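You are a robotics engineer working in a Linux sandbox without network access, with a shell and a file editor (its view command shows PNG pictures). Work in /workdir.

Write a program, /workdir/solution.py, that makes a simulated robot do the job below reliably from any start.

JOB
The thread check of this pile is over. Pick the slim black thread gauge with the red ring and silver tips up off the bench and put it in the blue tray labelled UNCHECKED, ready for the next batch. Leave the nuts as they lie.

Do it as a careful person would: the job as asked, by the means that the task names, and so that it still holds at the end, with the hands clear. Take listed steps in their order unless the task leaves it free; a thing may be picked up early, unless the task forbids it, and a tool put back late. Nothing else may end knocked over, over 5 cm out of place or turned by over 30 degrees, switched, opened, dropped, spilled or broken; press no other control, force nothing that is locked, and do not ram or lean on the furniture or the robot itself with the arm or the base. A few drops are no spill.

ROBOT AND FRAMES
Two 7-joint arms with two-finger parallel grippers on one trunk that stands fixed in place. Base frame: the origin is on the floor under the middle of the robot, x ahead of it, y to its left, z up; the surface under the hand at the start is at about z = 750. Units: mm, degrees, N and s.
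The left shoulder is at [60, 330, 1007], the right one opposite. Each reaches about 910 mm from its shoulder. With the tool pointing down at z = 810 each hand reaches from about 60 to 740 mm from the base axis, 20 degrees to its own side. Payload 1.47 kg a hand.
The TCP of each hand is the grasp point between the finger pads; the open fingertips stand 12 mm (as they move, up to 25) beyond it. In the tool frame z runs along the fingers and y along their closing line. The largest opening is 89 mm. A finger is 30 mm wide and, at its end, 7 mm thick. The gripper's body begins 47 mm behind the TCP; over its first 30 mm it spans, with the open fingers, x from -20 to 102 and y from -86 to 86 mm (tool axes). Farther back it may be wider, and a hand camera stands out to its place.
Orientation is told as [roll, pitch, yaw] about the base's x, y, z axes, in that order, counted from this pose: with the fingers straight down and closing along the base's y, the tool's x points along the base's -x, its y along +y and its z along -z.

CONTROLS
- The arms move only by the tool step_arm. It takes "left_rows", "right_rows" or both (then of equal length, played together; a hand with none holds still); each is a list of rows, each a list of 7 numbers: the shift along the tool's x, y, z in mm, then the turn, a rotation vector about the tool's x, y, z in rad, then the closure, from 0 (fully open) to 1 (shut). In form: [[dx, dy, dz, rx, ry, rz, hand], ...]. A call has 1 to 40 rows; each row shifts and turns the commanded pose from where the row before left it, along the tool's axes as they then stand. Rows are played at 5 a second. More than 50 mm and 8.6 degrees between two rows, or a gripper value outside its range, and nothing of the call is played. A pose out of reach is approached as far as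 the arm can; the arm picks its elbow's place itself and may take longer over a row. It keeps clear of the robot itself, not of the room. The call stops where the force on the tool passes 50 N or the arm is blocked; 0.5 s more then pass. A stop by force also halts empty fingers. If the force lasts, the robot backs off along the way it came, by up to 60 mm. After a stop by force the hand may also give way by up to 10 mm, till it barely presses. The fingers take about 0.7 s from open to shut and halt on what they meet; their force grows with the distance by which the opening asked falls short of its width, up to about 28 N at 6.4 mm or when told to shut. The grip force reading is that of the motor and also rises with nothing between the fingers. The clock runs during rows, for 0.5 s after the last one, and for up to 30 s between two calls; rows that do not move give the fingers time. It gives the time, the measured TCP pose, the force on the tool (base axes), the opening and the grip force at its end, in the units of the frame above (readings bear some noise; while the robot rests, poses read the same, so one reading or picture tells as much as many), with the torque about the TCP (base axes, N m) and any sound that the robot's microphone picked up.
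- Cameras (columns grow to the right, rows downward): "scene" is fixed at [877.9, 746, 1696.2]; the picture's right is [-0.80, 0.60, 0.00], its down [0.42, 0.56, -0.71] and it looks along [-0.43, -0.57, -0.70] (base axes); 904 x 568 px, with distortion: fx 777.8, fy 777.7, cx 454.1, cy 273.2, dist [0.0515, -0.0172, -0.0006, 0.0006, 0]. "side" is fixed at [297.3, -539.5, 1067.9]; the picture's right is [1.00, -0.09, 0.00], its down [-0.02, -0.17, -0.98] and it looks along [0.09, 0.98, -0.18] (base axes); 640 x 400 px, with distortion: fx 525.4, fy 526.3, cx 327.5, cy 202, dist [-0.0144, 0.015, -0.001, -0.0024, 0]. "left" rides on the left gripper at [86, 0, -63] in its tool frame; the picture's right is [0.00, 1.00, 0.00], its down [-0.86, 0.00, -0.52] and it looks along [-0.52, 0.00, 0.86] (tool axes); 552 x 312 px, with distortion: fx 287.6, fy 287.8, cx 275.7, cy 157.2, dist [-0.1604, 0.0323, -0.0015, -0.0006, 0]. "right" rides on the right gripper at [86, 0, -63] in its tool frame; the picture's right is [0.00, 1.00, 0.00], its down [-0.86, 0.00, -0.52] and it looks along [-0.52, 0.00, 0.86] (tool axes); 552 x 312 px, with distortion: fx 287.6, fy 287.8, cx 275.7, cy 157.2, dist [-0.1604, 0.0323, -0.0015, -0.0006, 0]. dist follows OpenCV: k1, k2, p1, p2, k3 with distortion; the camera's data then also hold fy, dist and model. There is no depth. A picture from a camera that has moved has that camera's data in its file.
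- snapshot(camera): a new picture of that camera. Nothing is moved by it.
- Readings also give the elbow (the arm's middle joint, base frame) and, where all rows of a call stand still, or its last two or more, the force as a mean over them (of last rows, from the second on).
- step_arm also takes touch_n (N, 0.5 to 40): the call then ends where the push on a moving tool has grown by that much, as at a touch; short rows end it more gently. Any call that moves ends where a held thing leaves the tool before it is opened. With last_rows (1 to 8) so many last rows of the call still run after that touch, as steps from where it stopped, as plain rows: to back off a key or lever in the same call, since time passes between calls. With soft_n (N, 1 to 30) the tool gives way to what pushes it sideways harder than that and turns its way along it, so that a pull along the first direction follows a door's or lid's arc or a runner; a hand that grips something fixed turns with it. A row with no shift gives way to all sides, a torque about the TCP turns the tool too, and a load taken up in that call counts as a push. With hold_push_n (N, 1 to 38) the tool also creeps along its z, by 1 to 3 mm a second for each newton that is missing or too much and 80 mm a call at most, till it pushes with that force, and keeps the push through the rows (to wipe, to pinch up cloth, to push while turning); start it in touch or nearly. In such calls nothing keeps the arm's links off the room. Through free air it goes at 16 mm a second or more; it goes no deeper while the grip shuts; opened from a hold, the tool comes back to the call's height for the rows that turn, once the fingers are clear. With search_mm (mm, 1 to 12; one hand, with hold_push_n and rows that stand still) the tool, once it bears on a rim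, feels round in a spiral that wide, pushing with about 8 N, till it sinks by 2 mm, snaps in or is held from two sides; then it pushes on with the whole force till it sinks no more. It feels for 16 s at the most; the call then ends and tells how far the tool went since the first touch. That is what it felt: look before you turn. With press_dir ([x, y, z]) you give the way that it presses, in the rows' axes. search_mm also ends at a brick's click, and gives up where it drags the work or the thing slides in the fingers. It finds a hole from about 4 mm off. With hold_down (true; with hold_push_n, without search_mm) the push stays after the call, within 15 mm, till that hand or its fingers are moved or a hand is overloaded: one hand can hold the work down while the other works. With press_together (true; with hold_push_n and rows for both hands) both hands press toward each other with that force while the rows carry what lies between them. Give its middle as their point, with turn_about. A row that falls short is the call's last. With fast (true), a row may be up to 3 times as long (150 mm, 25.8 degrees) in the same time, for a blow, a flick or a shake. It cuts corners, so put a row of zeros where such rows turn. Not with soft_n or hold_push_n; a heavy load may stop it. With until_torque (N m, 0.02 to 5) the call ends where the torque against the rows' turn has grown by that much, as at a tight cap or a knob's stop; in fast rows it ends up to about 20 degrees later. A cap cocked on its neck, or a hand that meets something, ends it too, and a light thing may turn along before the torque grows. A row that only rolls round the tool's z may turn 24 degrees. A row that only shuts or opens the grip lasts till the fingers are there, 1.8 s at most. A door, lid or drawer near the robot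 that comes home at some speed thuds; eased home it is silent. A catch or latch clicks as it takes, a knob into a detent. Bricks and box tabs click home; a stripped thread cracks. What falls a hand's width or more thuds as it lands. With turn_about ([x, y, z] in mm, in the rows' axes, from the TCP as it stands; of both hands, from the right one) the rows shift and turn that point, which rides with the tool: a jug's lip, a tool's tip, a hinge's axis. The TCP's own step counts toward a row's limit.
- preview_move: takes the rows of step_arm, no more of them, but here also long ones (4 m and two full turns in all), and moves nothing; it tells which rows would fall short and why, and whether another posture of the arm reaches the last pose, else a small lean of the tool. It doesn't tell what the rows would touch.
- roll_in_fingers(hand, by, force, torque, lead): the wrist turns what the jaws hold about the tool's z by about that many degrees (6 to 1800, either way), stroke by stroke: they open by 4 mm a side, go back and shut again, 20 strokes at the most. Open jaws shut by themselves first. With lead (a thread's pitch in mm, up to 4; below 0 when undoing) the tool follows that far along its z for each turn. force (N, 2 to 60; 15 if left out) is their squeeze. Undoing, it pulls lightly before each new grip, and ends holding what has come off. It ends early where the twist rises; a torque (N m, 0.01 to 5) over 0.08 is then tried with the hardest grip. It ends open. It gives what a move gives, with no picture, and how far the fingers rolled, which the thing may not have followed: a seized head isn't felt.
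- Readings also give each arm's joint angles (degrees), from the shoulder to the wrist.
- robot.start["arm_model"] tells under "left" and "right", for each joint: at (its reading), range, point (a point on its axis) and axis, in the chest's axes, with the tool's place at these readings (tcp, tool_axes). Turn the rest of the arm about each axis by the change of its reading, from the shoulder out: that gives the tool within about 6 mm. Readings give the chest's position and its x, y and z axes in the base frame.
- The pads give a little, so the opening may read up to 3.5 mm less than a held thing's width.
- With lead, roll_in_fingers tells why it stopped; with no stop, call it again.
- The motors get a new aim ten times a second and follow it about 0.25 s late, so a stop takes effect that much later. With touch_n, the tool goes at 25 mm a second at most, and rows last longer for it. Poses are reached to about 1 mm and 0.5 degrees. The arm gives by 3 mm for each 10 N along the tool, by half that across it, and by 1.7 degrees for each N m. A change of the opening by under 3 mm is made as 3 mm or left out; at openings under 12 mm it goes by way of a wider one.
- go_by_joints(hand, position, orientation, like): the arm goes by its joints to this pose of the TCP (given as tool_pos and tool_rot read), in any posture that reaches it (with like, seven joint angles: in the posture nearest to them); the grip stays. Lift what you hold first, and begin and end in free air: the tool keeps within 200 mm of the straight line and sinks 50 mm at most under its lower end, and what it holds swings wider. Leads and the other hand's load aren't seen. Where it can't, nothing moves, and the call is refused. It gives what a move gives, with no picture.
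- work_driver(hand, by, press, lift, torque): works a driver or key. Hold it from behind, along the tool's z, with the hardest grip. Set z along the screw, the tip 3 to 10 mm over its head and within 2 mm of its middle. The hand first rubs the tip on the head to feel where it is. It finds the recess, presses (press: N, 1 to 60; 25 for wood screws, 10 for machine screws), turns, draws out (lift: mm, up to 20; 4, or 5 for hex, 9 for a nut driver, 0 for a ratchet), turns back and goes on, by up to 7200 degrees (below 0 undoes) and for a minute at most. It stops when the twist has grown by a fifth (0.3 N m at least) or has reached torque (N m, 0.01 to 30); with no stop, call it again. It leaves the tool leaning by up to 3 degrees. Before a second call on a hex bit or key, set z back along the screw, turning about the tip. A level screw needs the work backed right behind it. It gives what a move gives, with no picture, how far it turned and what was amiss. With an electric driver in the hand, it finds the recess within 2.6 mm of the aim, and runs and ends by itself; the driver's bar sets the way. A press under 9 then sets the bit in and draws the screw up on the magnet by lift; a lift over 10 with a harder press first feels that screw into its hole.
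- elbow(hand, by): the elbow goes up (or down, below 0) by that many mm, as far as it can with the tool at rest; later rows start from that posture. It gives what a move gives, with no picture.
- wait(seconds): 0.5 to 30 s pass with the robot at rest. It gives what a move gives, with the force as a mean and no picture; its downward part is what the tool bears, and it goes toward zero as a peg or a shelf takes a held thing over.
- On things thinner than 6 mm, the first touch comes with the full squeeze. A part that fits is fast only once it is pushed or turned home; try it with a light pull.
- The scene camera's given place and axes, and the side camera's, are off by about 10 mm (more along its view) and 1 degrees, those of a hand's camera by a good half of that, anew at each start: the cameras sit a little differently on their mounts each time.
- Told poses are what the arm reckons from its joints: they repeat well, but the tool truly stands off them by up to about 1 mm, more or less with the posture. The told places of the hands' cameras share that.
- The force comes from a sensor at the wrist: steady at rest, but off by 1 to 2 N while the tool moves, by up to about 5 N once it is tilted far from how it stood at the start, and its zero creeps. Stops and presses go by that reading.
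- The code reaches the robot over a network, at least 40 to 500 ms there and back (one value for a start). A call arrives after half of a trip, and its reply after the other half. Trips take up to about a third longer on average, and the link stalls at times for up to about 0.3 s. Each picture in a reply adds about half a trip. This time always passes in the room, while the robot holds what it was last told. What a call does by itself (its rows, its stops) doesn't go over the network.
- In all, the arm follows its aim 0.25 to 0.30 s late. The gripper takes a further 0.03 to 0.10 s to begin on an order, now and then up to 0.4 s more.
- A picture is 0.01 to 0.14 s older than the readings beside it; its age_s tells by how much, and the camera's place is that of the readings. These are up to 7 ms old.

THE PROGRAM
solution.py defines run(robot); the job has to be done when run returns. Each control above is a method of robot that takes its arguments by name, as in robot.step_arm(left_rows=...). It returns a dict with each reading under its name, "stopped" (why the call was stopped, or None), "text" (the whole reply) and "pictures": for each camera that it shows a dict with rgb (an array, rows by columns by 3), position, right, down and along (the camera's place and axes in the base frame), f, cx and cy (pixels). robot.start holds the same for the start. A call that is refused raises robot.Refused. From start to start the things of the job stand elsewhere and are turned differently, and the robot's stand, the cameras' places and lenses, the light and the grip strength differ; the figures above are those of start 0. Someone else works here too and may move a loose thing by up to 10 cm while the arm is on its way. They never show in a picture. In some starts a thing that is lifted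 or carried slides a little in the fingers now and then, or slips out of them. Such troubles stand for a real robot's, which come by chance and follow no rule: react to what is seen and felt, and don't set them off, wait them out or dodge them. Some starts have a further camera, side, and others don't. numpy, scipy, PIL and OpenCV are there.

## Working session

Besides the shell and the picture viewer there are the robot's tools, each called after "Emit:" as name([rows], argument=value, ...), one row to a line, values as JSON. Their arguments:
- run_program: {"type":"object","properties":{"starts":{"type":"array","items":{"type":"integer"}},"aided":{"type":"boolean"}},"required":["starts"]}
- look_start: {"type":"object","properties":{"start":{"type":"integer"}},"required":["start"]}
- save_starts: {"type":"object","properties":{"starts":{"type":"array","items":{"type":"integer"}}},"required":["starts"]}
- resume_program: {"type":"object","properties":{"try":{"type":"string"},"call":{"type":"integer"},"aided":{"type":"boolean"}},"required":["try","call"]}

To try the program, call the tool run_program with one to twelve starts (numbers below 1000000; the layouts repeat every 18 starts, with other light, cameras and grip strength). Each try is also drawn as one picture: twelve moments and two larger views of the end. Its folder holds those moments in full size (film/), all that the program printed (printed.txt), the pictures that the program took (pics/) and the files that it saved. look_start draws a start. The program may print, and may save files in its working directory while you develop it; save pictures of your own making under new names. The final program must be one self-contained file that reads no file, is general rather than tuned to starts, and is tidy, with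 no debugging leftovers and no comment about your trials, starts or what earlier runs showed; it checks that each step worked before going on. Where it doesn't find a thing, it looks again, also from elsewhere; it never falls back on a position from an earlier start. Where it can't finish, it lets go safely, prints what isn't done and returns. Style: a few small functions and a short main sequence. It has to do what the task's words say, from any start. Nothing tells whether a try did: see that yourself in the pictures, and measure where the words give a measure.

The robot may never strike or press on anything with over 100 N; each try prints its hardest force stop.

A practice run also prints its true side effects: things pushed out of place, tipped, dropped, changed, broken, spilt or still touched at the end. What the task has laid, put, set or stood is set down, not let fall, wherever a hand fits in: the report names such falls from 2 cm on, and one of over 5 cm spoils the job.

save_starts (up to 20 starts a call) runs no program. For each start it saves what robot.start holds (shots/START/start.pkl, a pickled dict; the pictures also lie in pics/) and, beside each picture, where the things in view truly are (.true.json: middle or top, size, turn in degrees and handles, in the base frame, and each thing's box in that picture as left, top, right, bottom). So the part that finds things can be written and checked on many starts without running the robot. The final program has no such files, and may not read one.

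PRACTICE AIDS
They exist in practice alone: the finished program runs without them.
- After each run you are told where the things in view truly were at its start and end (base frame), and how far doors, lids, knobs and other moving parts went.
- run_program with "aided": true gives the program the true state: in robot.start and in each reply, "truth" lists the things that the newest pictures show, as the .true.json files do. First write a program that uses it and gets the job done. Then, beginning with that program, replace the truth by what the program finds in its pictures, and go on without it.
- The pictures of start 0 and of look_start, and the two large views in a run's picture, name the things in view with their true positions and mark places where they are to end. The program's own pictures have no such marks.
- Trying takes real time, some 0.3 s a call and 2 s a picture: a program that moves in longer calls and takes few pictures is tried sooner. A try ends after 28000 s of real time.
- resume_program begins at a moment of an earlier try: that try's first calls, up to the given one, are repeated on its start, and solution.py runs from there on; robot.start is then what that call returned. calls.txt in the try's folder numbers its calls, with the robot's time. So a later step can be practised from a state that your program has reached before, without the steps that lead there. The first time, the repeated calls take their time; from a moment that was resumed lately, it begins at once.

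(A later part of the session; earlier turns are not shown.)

View /workdir/m0.png

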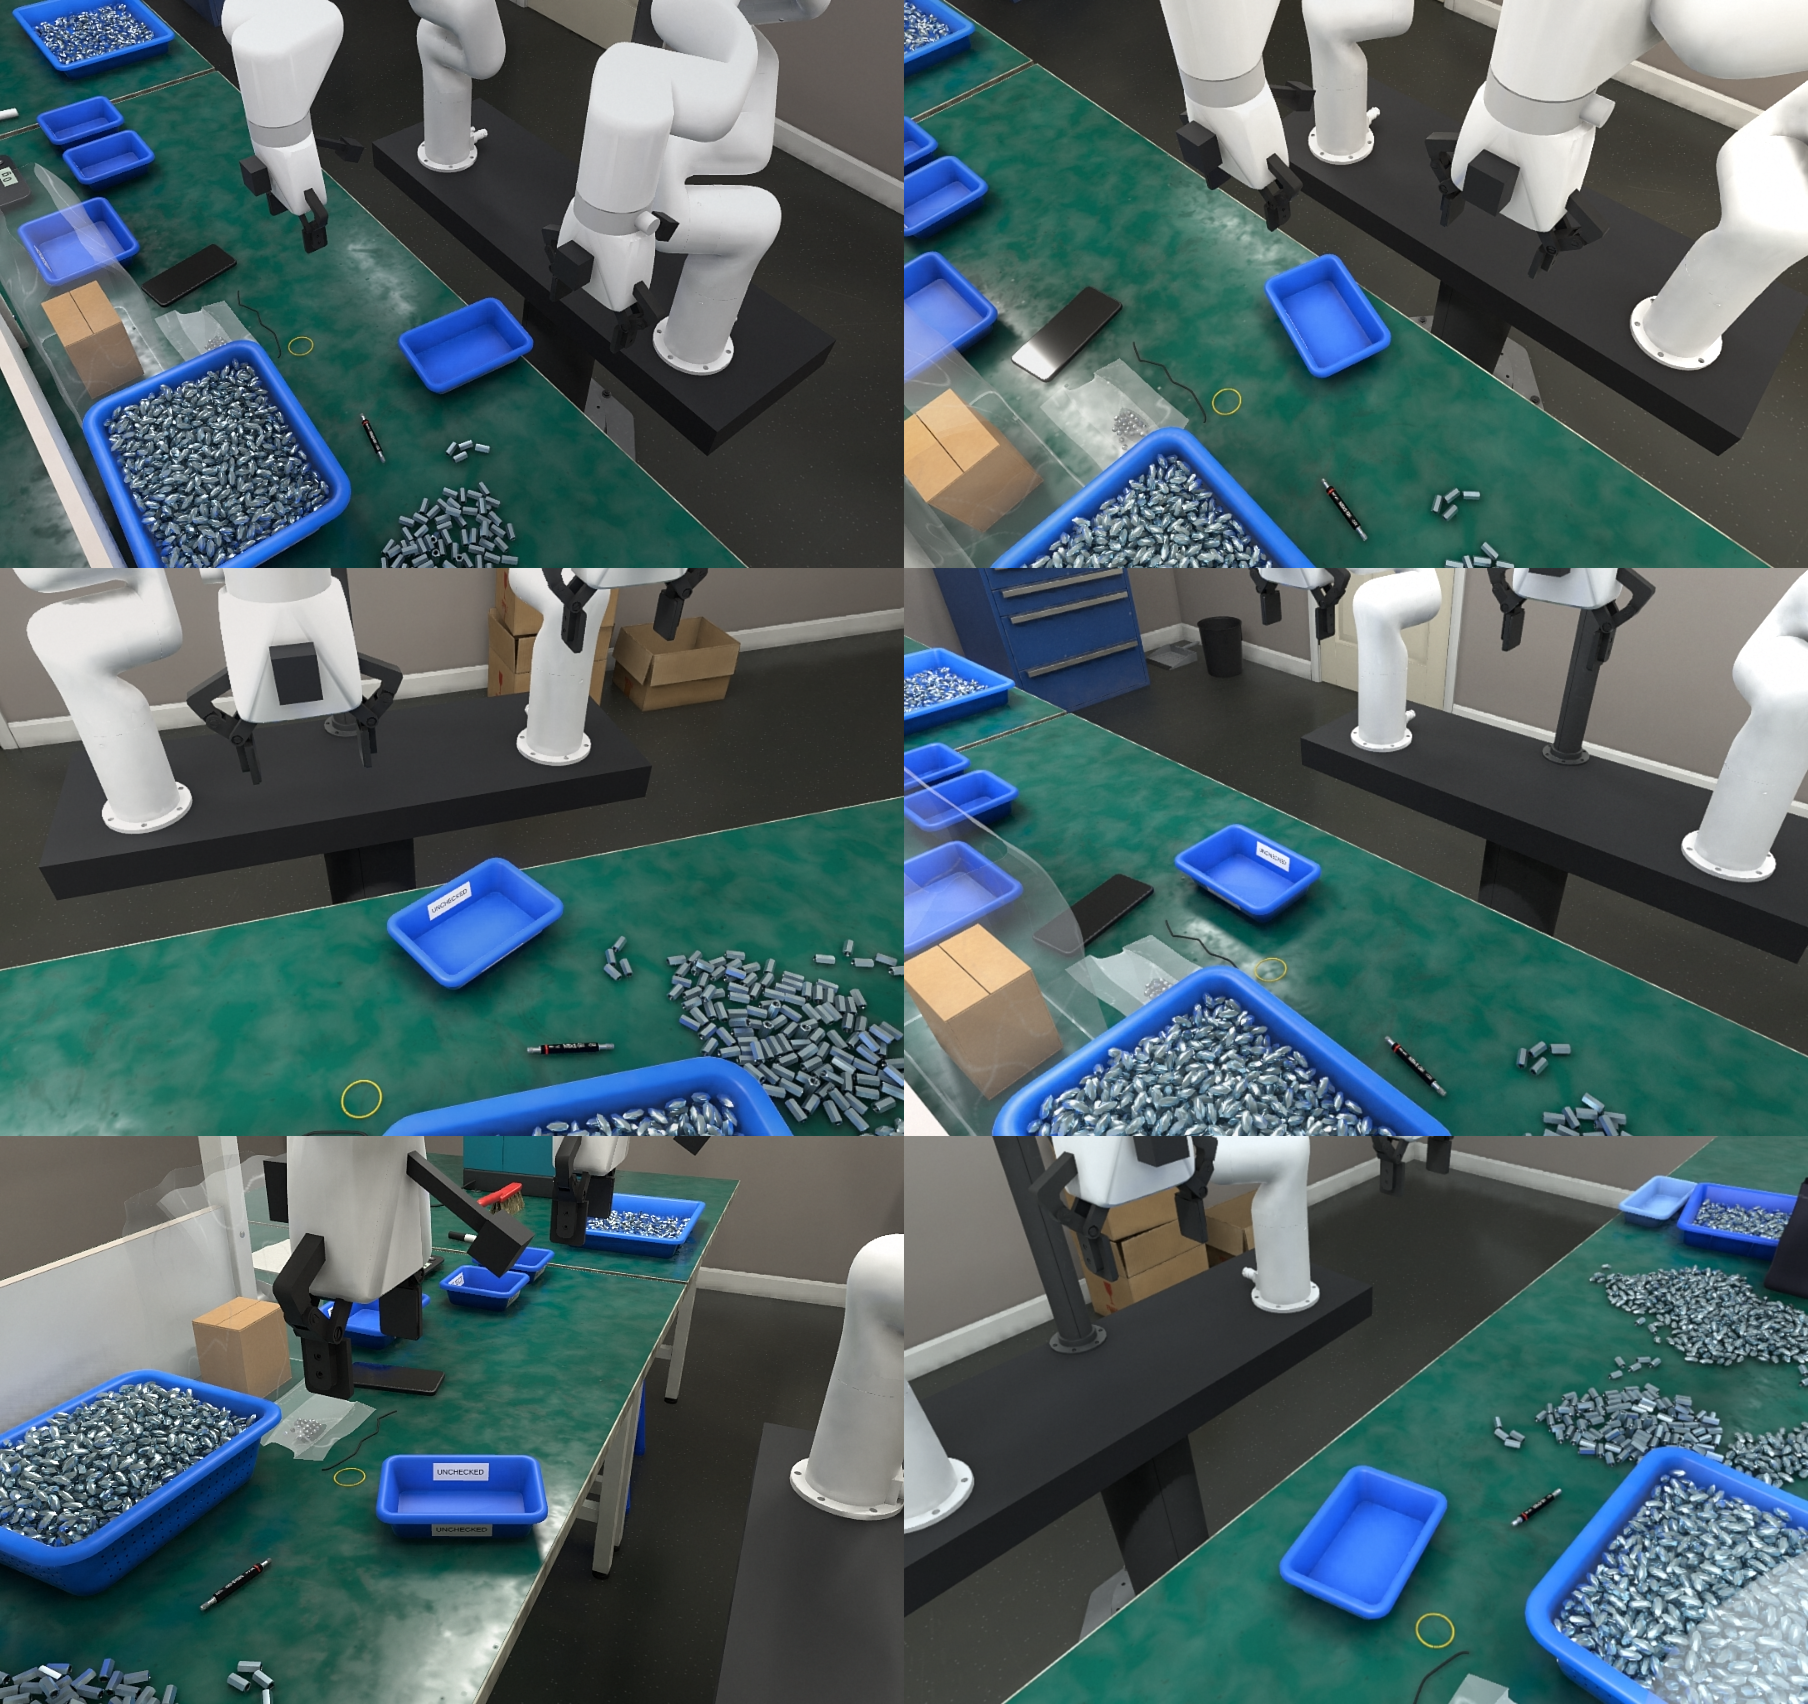

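View /workdir/m1.png

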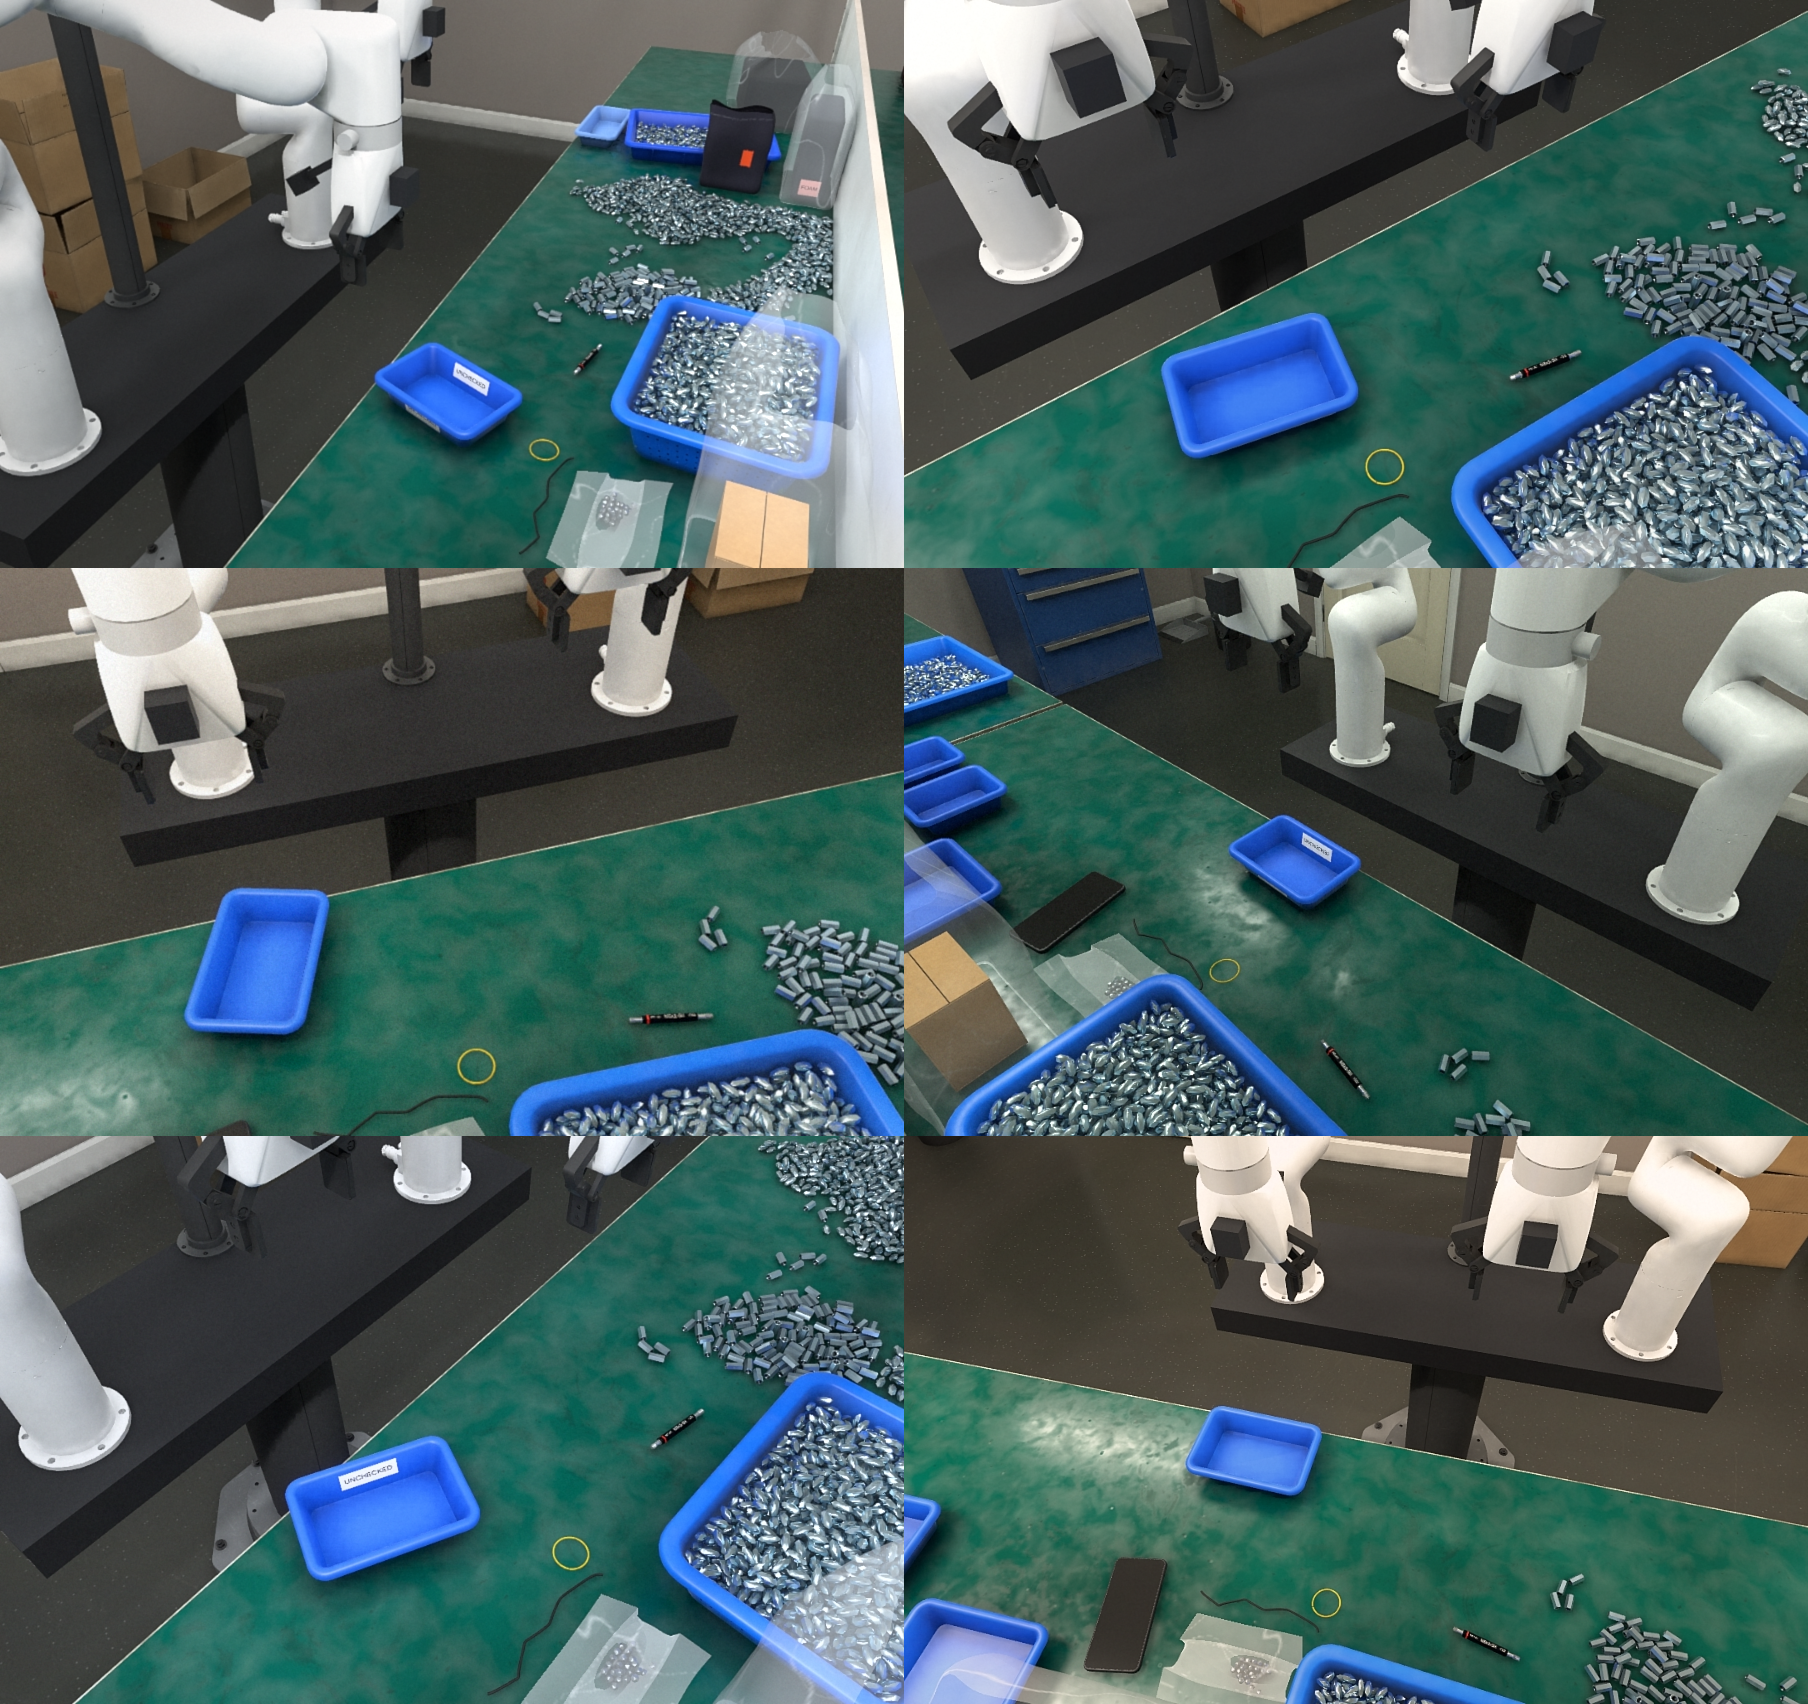

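View /workdir/m2.png

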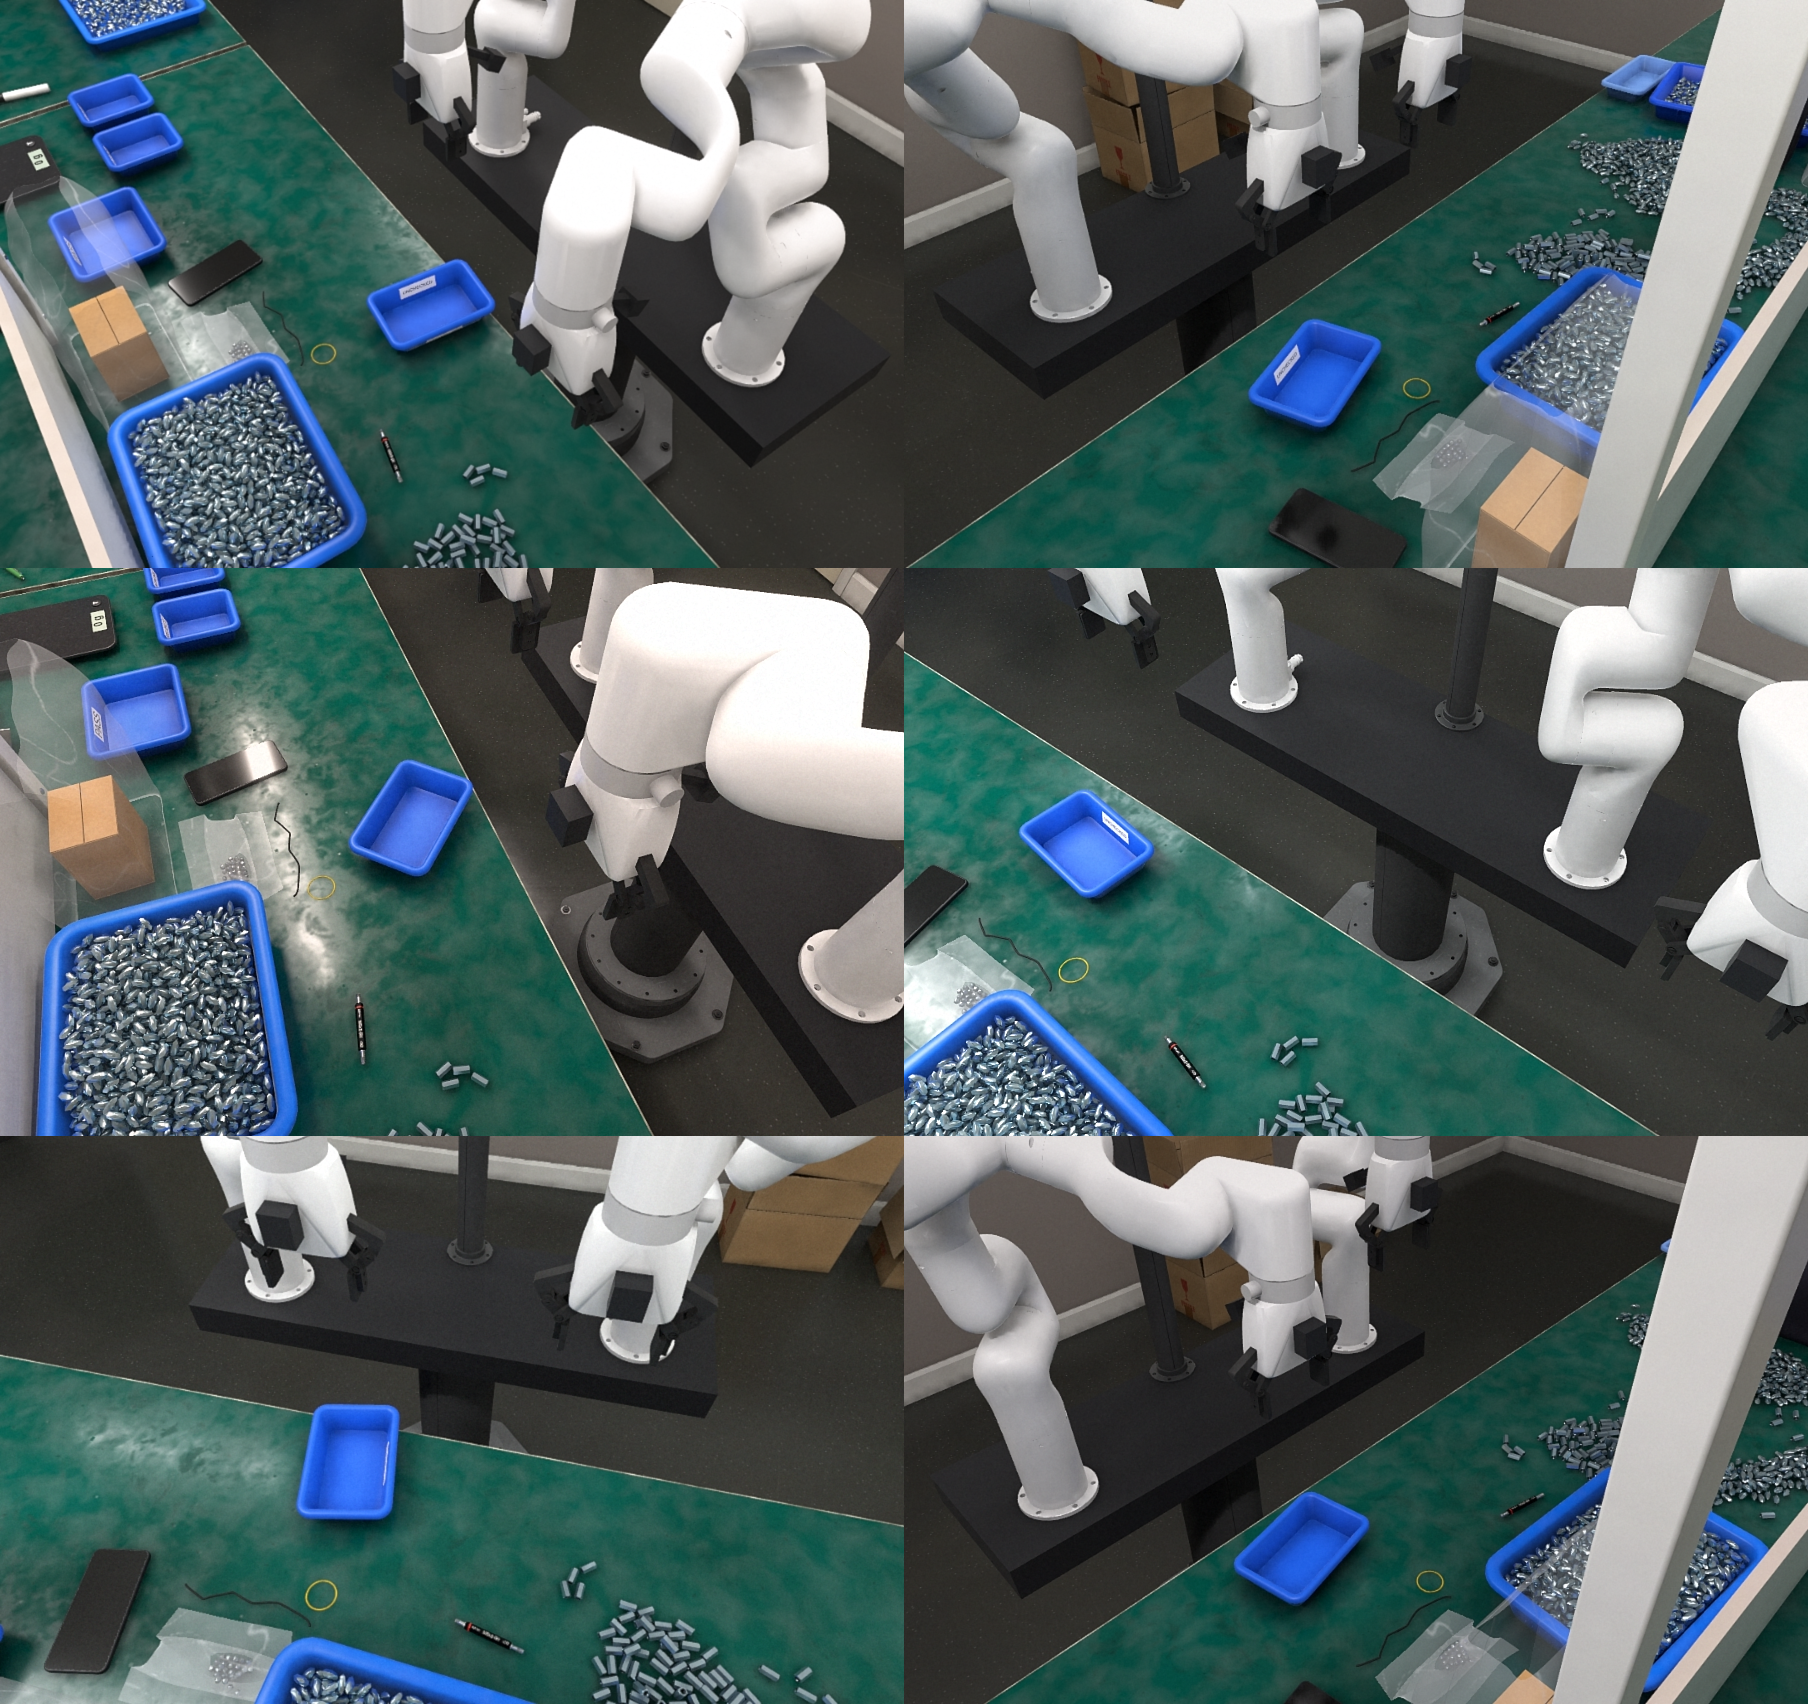

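```bash
cd /workdir; python -c "
import cv2,numpy as np
for k in range(2):
    rows=[]
    ims=[]
    for s in range(9*k,9*k+9):
        ims+= [cv2.imread(f'shots/{s}/pics/000_right.png'),cv2.imread(f'shots/{s}/pics/000_left.png')]
    ims+=[ims[0]*0]*2
    cv2.imwrite(f'h{k}.png',np.vstack([np.hstack(ims[i:i+4]) for i in range(0,20,4)]))
"
```

```text
(no output)
```

View /workdir/h0.png

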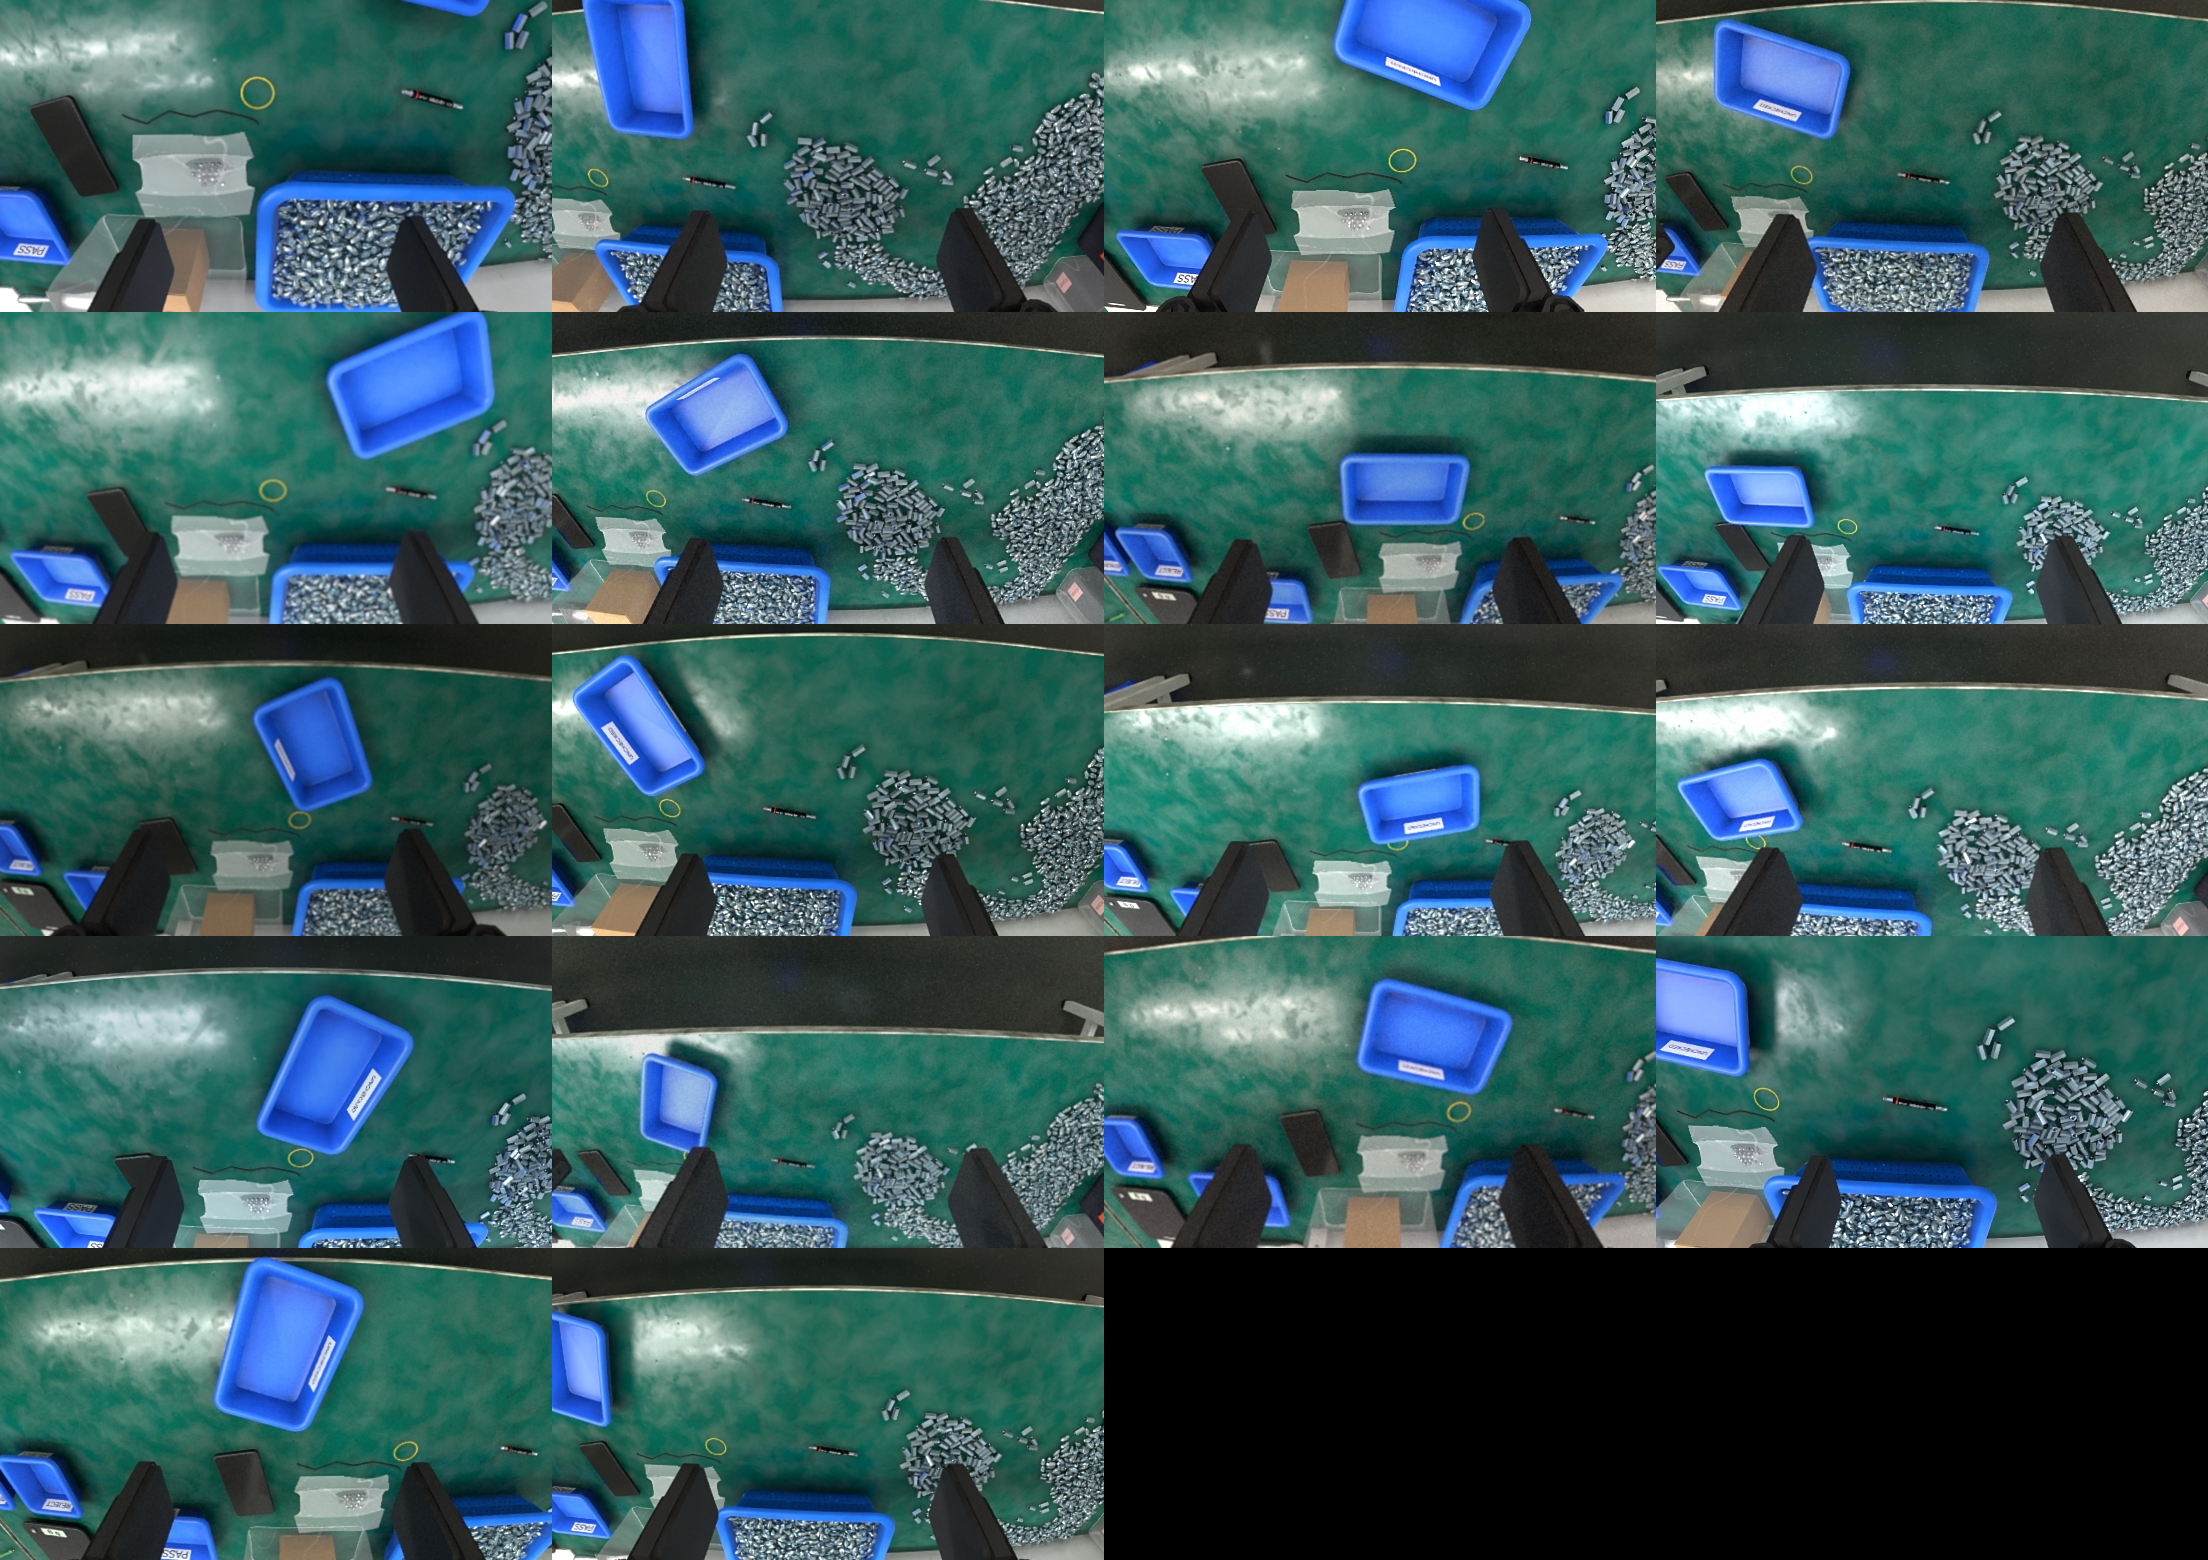

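```bash
cd /workdir; mkdir -p dev; cat > dev/util.py <<'E'
import pickle,json,glob,os,numpy as np,cv2
def load(s):
    d=pickle.load(open(f'/workdir/shots/{s}/start.pkl','rb'))
    T={}
    for f in glob.glob(f'/workdir/shots/{s}/pics/*.true.json'):
        for t in json.load(open(f))['things']: T[t['name']]=t
    return d,T
def loadpic(png):
    p=json.load(open(png[:-4]+'.json'))
    for k in ('position','right','down','along','dist'): p[k]=np.array(p[k],float)
    p['rgb']=cv2.imread(png)[:,:,::-1].copy()
    return p
def project(p,X):
    X=np.asarray(X,float)-p['position']
    z=X@p['along']; x=X@p['right']/z; y=X@p['down']/z
    k1,k2,p1,p2,k3=p['dist']; r=x*x+y*y; g=1+k1*r+k2*r*r+k3*r**3
    u=x*g+2*p1*x*y+p2*(r+2*x*x); v=y*g+p1*(r+2*y*y)+2*p2*x*y
    out=np.stack([p['f']*u+p['cx'],p['fy']*v+p['cy']],-1)
    out[(z<=0)|(r>2.5)]=-1e4
    return out
def ortho(p,z,x0,x1,y0,y1,s=1.0):
    xs=np.arange(x0,x1,s); ys=np.arange(y0,y1,s)
    X=np.stack([*np.meshgrid(xs,ys,indexing='ij'),np.full((len(xs),len(ys)),z)],-1)
    uv=project(p,X).astype(np.float32)
    return cv2.remap(p['rgb'],uv[...,0],uv[...,1],cv2.INTER_CUBIC)
E
cat > dev/a.py <<'E'
import sys; sys.path.insert(0,'dev')
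from util import *
# rim height of the big bin: agreement of blue masks across views
def blue(im):
    im=im.astype(int); return ((im[...,2]-im[...,0]>70)&(im[...,2]-im[...,1]>40))
rows=[]
for z in (810,830,850):
    r=[]
    for s,c in((0,'scene'),(0,'right'),(14,'scene')):
        d,T=load(s); g=T['thread gauge']['centre']
        im=ortho(d['pictures'][c],z,g[0]-60,g[0]+260,g[1]-300,g[1]+200).copy()
        for k in range(0,320,20): cv2.line(im,(0,k),(500,k),(255,255,0) if k==60 else (255,0,0),1) if k%40==20 else 0
        r.append(im)
    rows.append(np.hstack(r))
cv2.imwrite('dev/o.png',np.vstack(rows)[:,:,::-1])
E
python dev/a.py
```

```text
(no output)
```

View /workdir/dev/o.png

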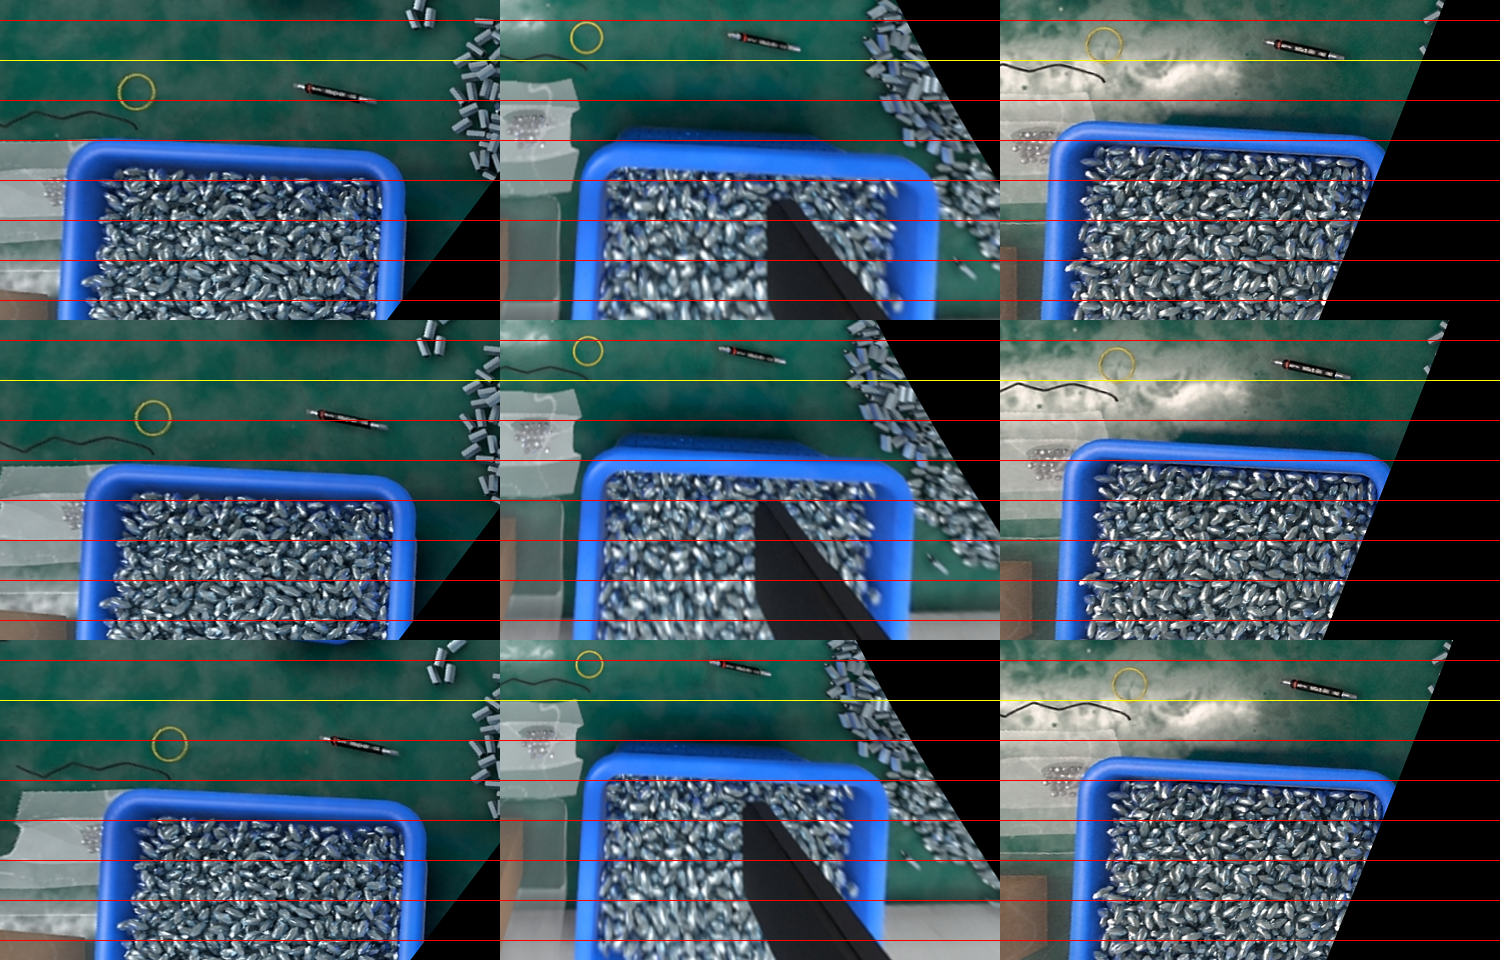

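```bash
cd /workdir; cat > dev/b.py <<'E'
import sys; sys.path.insert(0,'dev')
from util import *
for s in range(18):
    d,T=load(s); g=np.array(T['thread gauge']['centre']); t=np.array(T['unchecked nuts tray']['centre'])
    D=lambda p,y:int(np.hypot(p[0]-60,p[1]-y))
    print(s,d['left_joint angles'],d['right_joint angles'],'L',D(g,330),D(t,330),'R',D(g,-330),D(t,-330), d['left_tool_rot'],d['right_tool_rot'], d['chest position'])
E
python dev/b.py
```

```text
0 [-51.9, -37.0, 32.6, 128.1, 19.0, 84.6, 153.3] [10.3, 22.6, 27.9, 82.5, -10.6, 77.6, -141.2] L 539 371 R 720 563 [0.0, 0.0, 0.0] [0.0, 0.1, -0.2] [-0.1, -0.1, 1007.1]
1 [63.2, -24.7, -24.0, 117.5, -9.8, 85.4, -138.0] [52.8, -9.8, -23.5, 116.3, -4.1, 72.8, -149.2] L 555 519 R 686 421 [0.0, 0.0, 0.0] [-0.1, 0.0, 0.0] [0.0, 0.0, 1007.2]
2 [78.0, -36.5, -42.9, 117.1, -23.9, 91.2, -139.3] [27.7, -2.8, 4.1, 108.1, 0.2, 74.7, -148.3] L 602 470 R 724 563 [0.0, 0.0, 0.0] [0.0, 0.0, 0.0] [0.0, -0.2, 1007.1]
3 [60.5, -21.4, -21.2, 113.3, -7.6, 86.7, -139.0] [78.3, -34.0, -44.1, 118.4, -23.1, 87.7, -139.4] L 635 725 R 795 537 [0.0, 0.0, 0.0] [-0.1, -0.1, -0.1] [0.0, -0.0, 1007.0]
4 [38.7, -16.9, -14.1, 115.2, -4.1, 81.3, -154.2] [59.2, -23.9, -20.9, 117.7, -8.4, 84.9, -139.5] L 602 574 R 724 477 [0.0, 0.0, 0.0] [0.0, 0.0, 0.2] [0.1, -0.2, 1007.0]
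5 [36.2, -25.5, -15.9, 123.7, -6.8, 81.0, -157.1] [58.9, -23.2, -20.7, 116.7, -8.0, 85.3, -139.4] L 649 635 R 764 567 [-0.1, -0.1, 0.0] [0.0, 0.0, 0.0] [0.1, 0.1, 1007.1]
6 [59.1, -36.6, -22.3, 121.7, -13.1, 92.7, -139.8] [44.5, -8.2, -15.7, 118.5, -2.4, 69.3, -150.3] L 649 610 R 764 530 [0.0, 0.0, 0.0] [0.0, -0.1, 0.0] [0.0, -0.1, 1007.0]
7 [27.1, -3.9, 3.4, 114.1, 0.3, 69.8, -149.5] [72.7, -45.8, -39.9, 124.2, -27.5, 93.7, -139.3] L 576 652 R 654 393 [0.0, 0.0, 0.0] [-0.1, 0.0, -0.1] [0.2, 0.1, 1006.8]
8 [51.7, -18.6, -13.9, 115.4, -4.4, 82.8, -140.9] [64.2, -36.9, -44.9, 128.5, -25.5, 80.6, -149.8] L 602 732 R 724 390 [0.0, 0.0, 0.0] [0.0, 0.0, 0.0] [-0.1, -0.1, 1007.0]
9 [39.7, -15.0, -14.2, 118.2, -3.8, 76.3, -153.1] [82.4, -27.8, -47.1, 114.6, -20.2, 85.5, -139.6] L 602 607 R 724 405 [0.0, 0.0, -0.1] [-0.1, 0.0, 0.0] [-0.0, -0.0, 1007.0]
10 [20.1, -1.2, 5.8, 109.2, 0.1, 72.1, -154.1] [61.6, -29.2, -23.3, 118.4, -11.1, 88.8, -138.8] L 602 647 R 724 407 [0.1, 0.1, 0.1] [0.0, 0.0, 0.0] [-0.0, -0.1, 1007.0]
11 [46.7, -13.1, -7.6, 109.3, -1.8, 83.6, -140.5] [75.1, -40.2, -43.3, 125.5, -26.4, 86.5, -138.8] L 649 721 R 764 425 [0.0, -0.1, 0.0] [0.0, 0.0, -0.1] [0.2, -0.0, 1007.0]
12 [-83.9, -29.4, 66.3, 111.2, 27.0, 82.4, 155.5] [35.3, -10.5, 3.9, 108.8, 0.7, 81.6, -141.0] L 587 507 R 757 496 [0.0, 0.0, -0.1] [0.0, 0.0, 0.0] [-0.0, 0.2, 1007.1]
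13 [28.7, -3.6, 2.3, 112.6, 0.1, 71.1, -149.0] [94.4, -30.4, -68.0, 117.8, -28.8, 76.4, -143.1] L 621 724 R 694 465 [0.1, 0.0, 0.1] [0.0, 0.0, 0.0] [0.1, 0.1, 1007.0]
14 [83.9, -34.4, -50.7, 125.2, -26.4, 79.4, -136.2] [56.2, -19.2, -17.7, 116.6, -5.8, 81.7, -139.7] L 635 619 R 795 513 [0.0, -0.1, -0.1] [0.0, 0.0, 0.0] [-0.0, 0.1, 1007.0]
15 [-32.2, -15.3, -1.1, 118.3, -0.3, 77.0, 146.8] [75.3, -41.0, -41.7, 121.8, -26.0, 91.0, -139.1] L 667 761 R 736 466 [0.0, 0.0, -0.1] [0.0, -0.1, -0.1] [0.0, 0.0, 1007.0]
16 [81.3, -44.6, -46.7, 126.4, -30.8, 88.0, -134.5] [45.3, -14.7, -7.1, 116.9, -1.8, 77.8, -141.2] L 587 544 R 757 466 [0.0, -0.1, 0.1] [-0.1, 0.1, 0.1] [-0.0, 0.2, 1007.1]
17 [69.3, -31.9, -28.4, 118.8, -14.6, 90.0, -135.4] [51.2, -9.6, -21.6, 112.9, -3.6, 76.1, -149.3] L 587 624 R 757 444 [0.1, 0.1, -0.1] [0.0, 0.0, 0.0] [0.2, -0.1, 1007.0]
```

```bash
cd /workdir; cat > solution.py <<'E'
import numpy as np, pickle
from scipy.spatial.transform import Rotation as Rot
DOWN=np.diag([-1.,1.,-1.])
class Arm:
    def __init__(s,robot,side):
        s.robot,s.side,s.r,s.grip=robot,side,robot.start,0.
    def pose(s):
        return np.array(s.r[s.side+'_tool_pos']),np.array(s.r[s.side+'_tool_rot'])
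    def rows(s,p1,turn,step=40,grip=None):
        p0,e0=s.pose(); p1=np.array(p1,float)
        e1=np.array([0,0,e0[2]+turn])
        n=int(max(np.linalg.norm(p1-p0)/step,abs(turn)/8,1))+1
        P=np.linspace(p0,p1,n+1); R=[Rot.from_euler('xyz',e,degrees=True).as_matrix()@DOWN for e in np.linspace(e0,e1,n+1)]
        if grip is not None: s.grip=grip
        return [[*(R[i].T@(P[i+1]-P[i])),*Rot.from_matrix(R[i].T@R[i+1]).as_rotvec(),s.grip] for i in range(n)]
    def go(s,p1,turn=0,step=40,grip=None,**k):
        rows=[[float(v) for v in r] for r in s.rows(p1,turn,step,grip)]
        s.r=s.robot.step_arm(**{s.side+'_rows':rows},**k)
        print('go',p1,'->',s.r['time'],s.pose(),s.r[s.side+'_force'],s.r[s.side+'_finger_gap'],s.r[s.side+'_grip_force'],s.r[s.side+'_joint angles'],s.r['stopped'],list(s.r.get('pictures',{})))
        return s.r
def tr(r):
    t=r.get('truth')
    if t is None: return None
    if isinstance(t,dict): t=t.get('things',t)
    return [(x['name'],x['centre'],x.get('yaw')) for x in t if 'gauge' in x['name'] or 'tray' in x['name']]
def run(robot):
    print(robot.start.keys()); print(tr(robot.start))
    L,R=Arm(robot,'left'),Arm(robot,'right')
    r=R.go([420,-420,1050]); print(r['text']); print(r.keys())
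    for p in ([700,0,777],[576,-180,777],[560,-160,777],[540,-140,777]):
        rows=[[float(v) for v in r] for r in L.rows(p,-90)]
        r=robot.preview_move(left_rows=rows); print(p,r)
    rows=[[float(v) for v in r] for r in L.rows([500,100,900],100)]
    r=robot.preview_move(left_rows=rows); print(r)
    L.go([560,200,900],-102)
    print(tr(robot.snapshot(camera='left')))
    # fingertip heights
    L.go([540,60,830])
    for g in (0,.3,.55,.65,.75,.88):
        L.go([540,60,790],grip=g); L.go([540,60,790]); 
        L.go([540,60,750],step=2,touch_n=3)
        r=robot.wait(seconds=.5); print('  rest',r['left_tool_pos'],r['left_force'],r['left_finger_gap'])
        L.r=r
        if g in(0,.65): robot.snapshot(camera='scene');robot.snapshot(camera='side');robot.snapshot(camera='left')
        L.go([540,60,790])
    L.go([540,60,860],grip=.65)
    for z in (900,860,830,800):
        L.go([576,173,z]); print(tr(robot.snapshot(camera='left')))
    robot.snapshot(camera='scene');robot.snapshot(camera='side')
    L.go([576,173,900])
E
```

```text
(no output)
```

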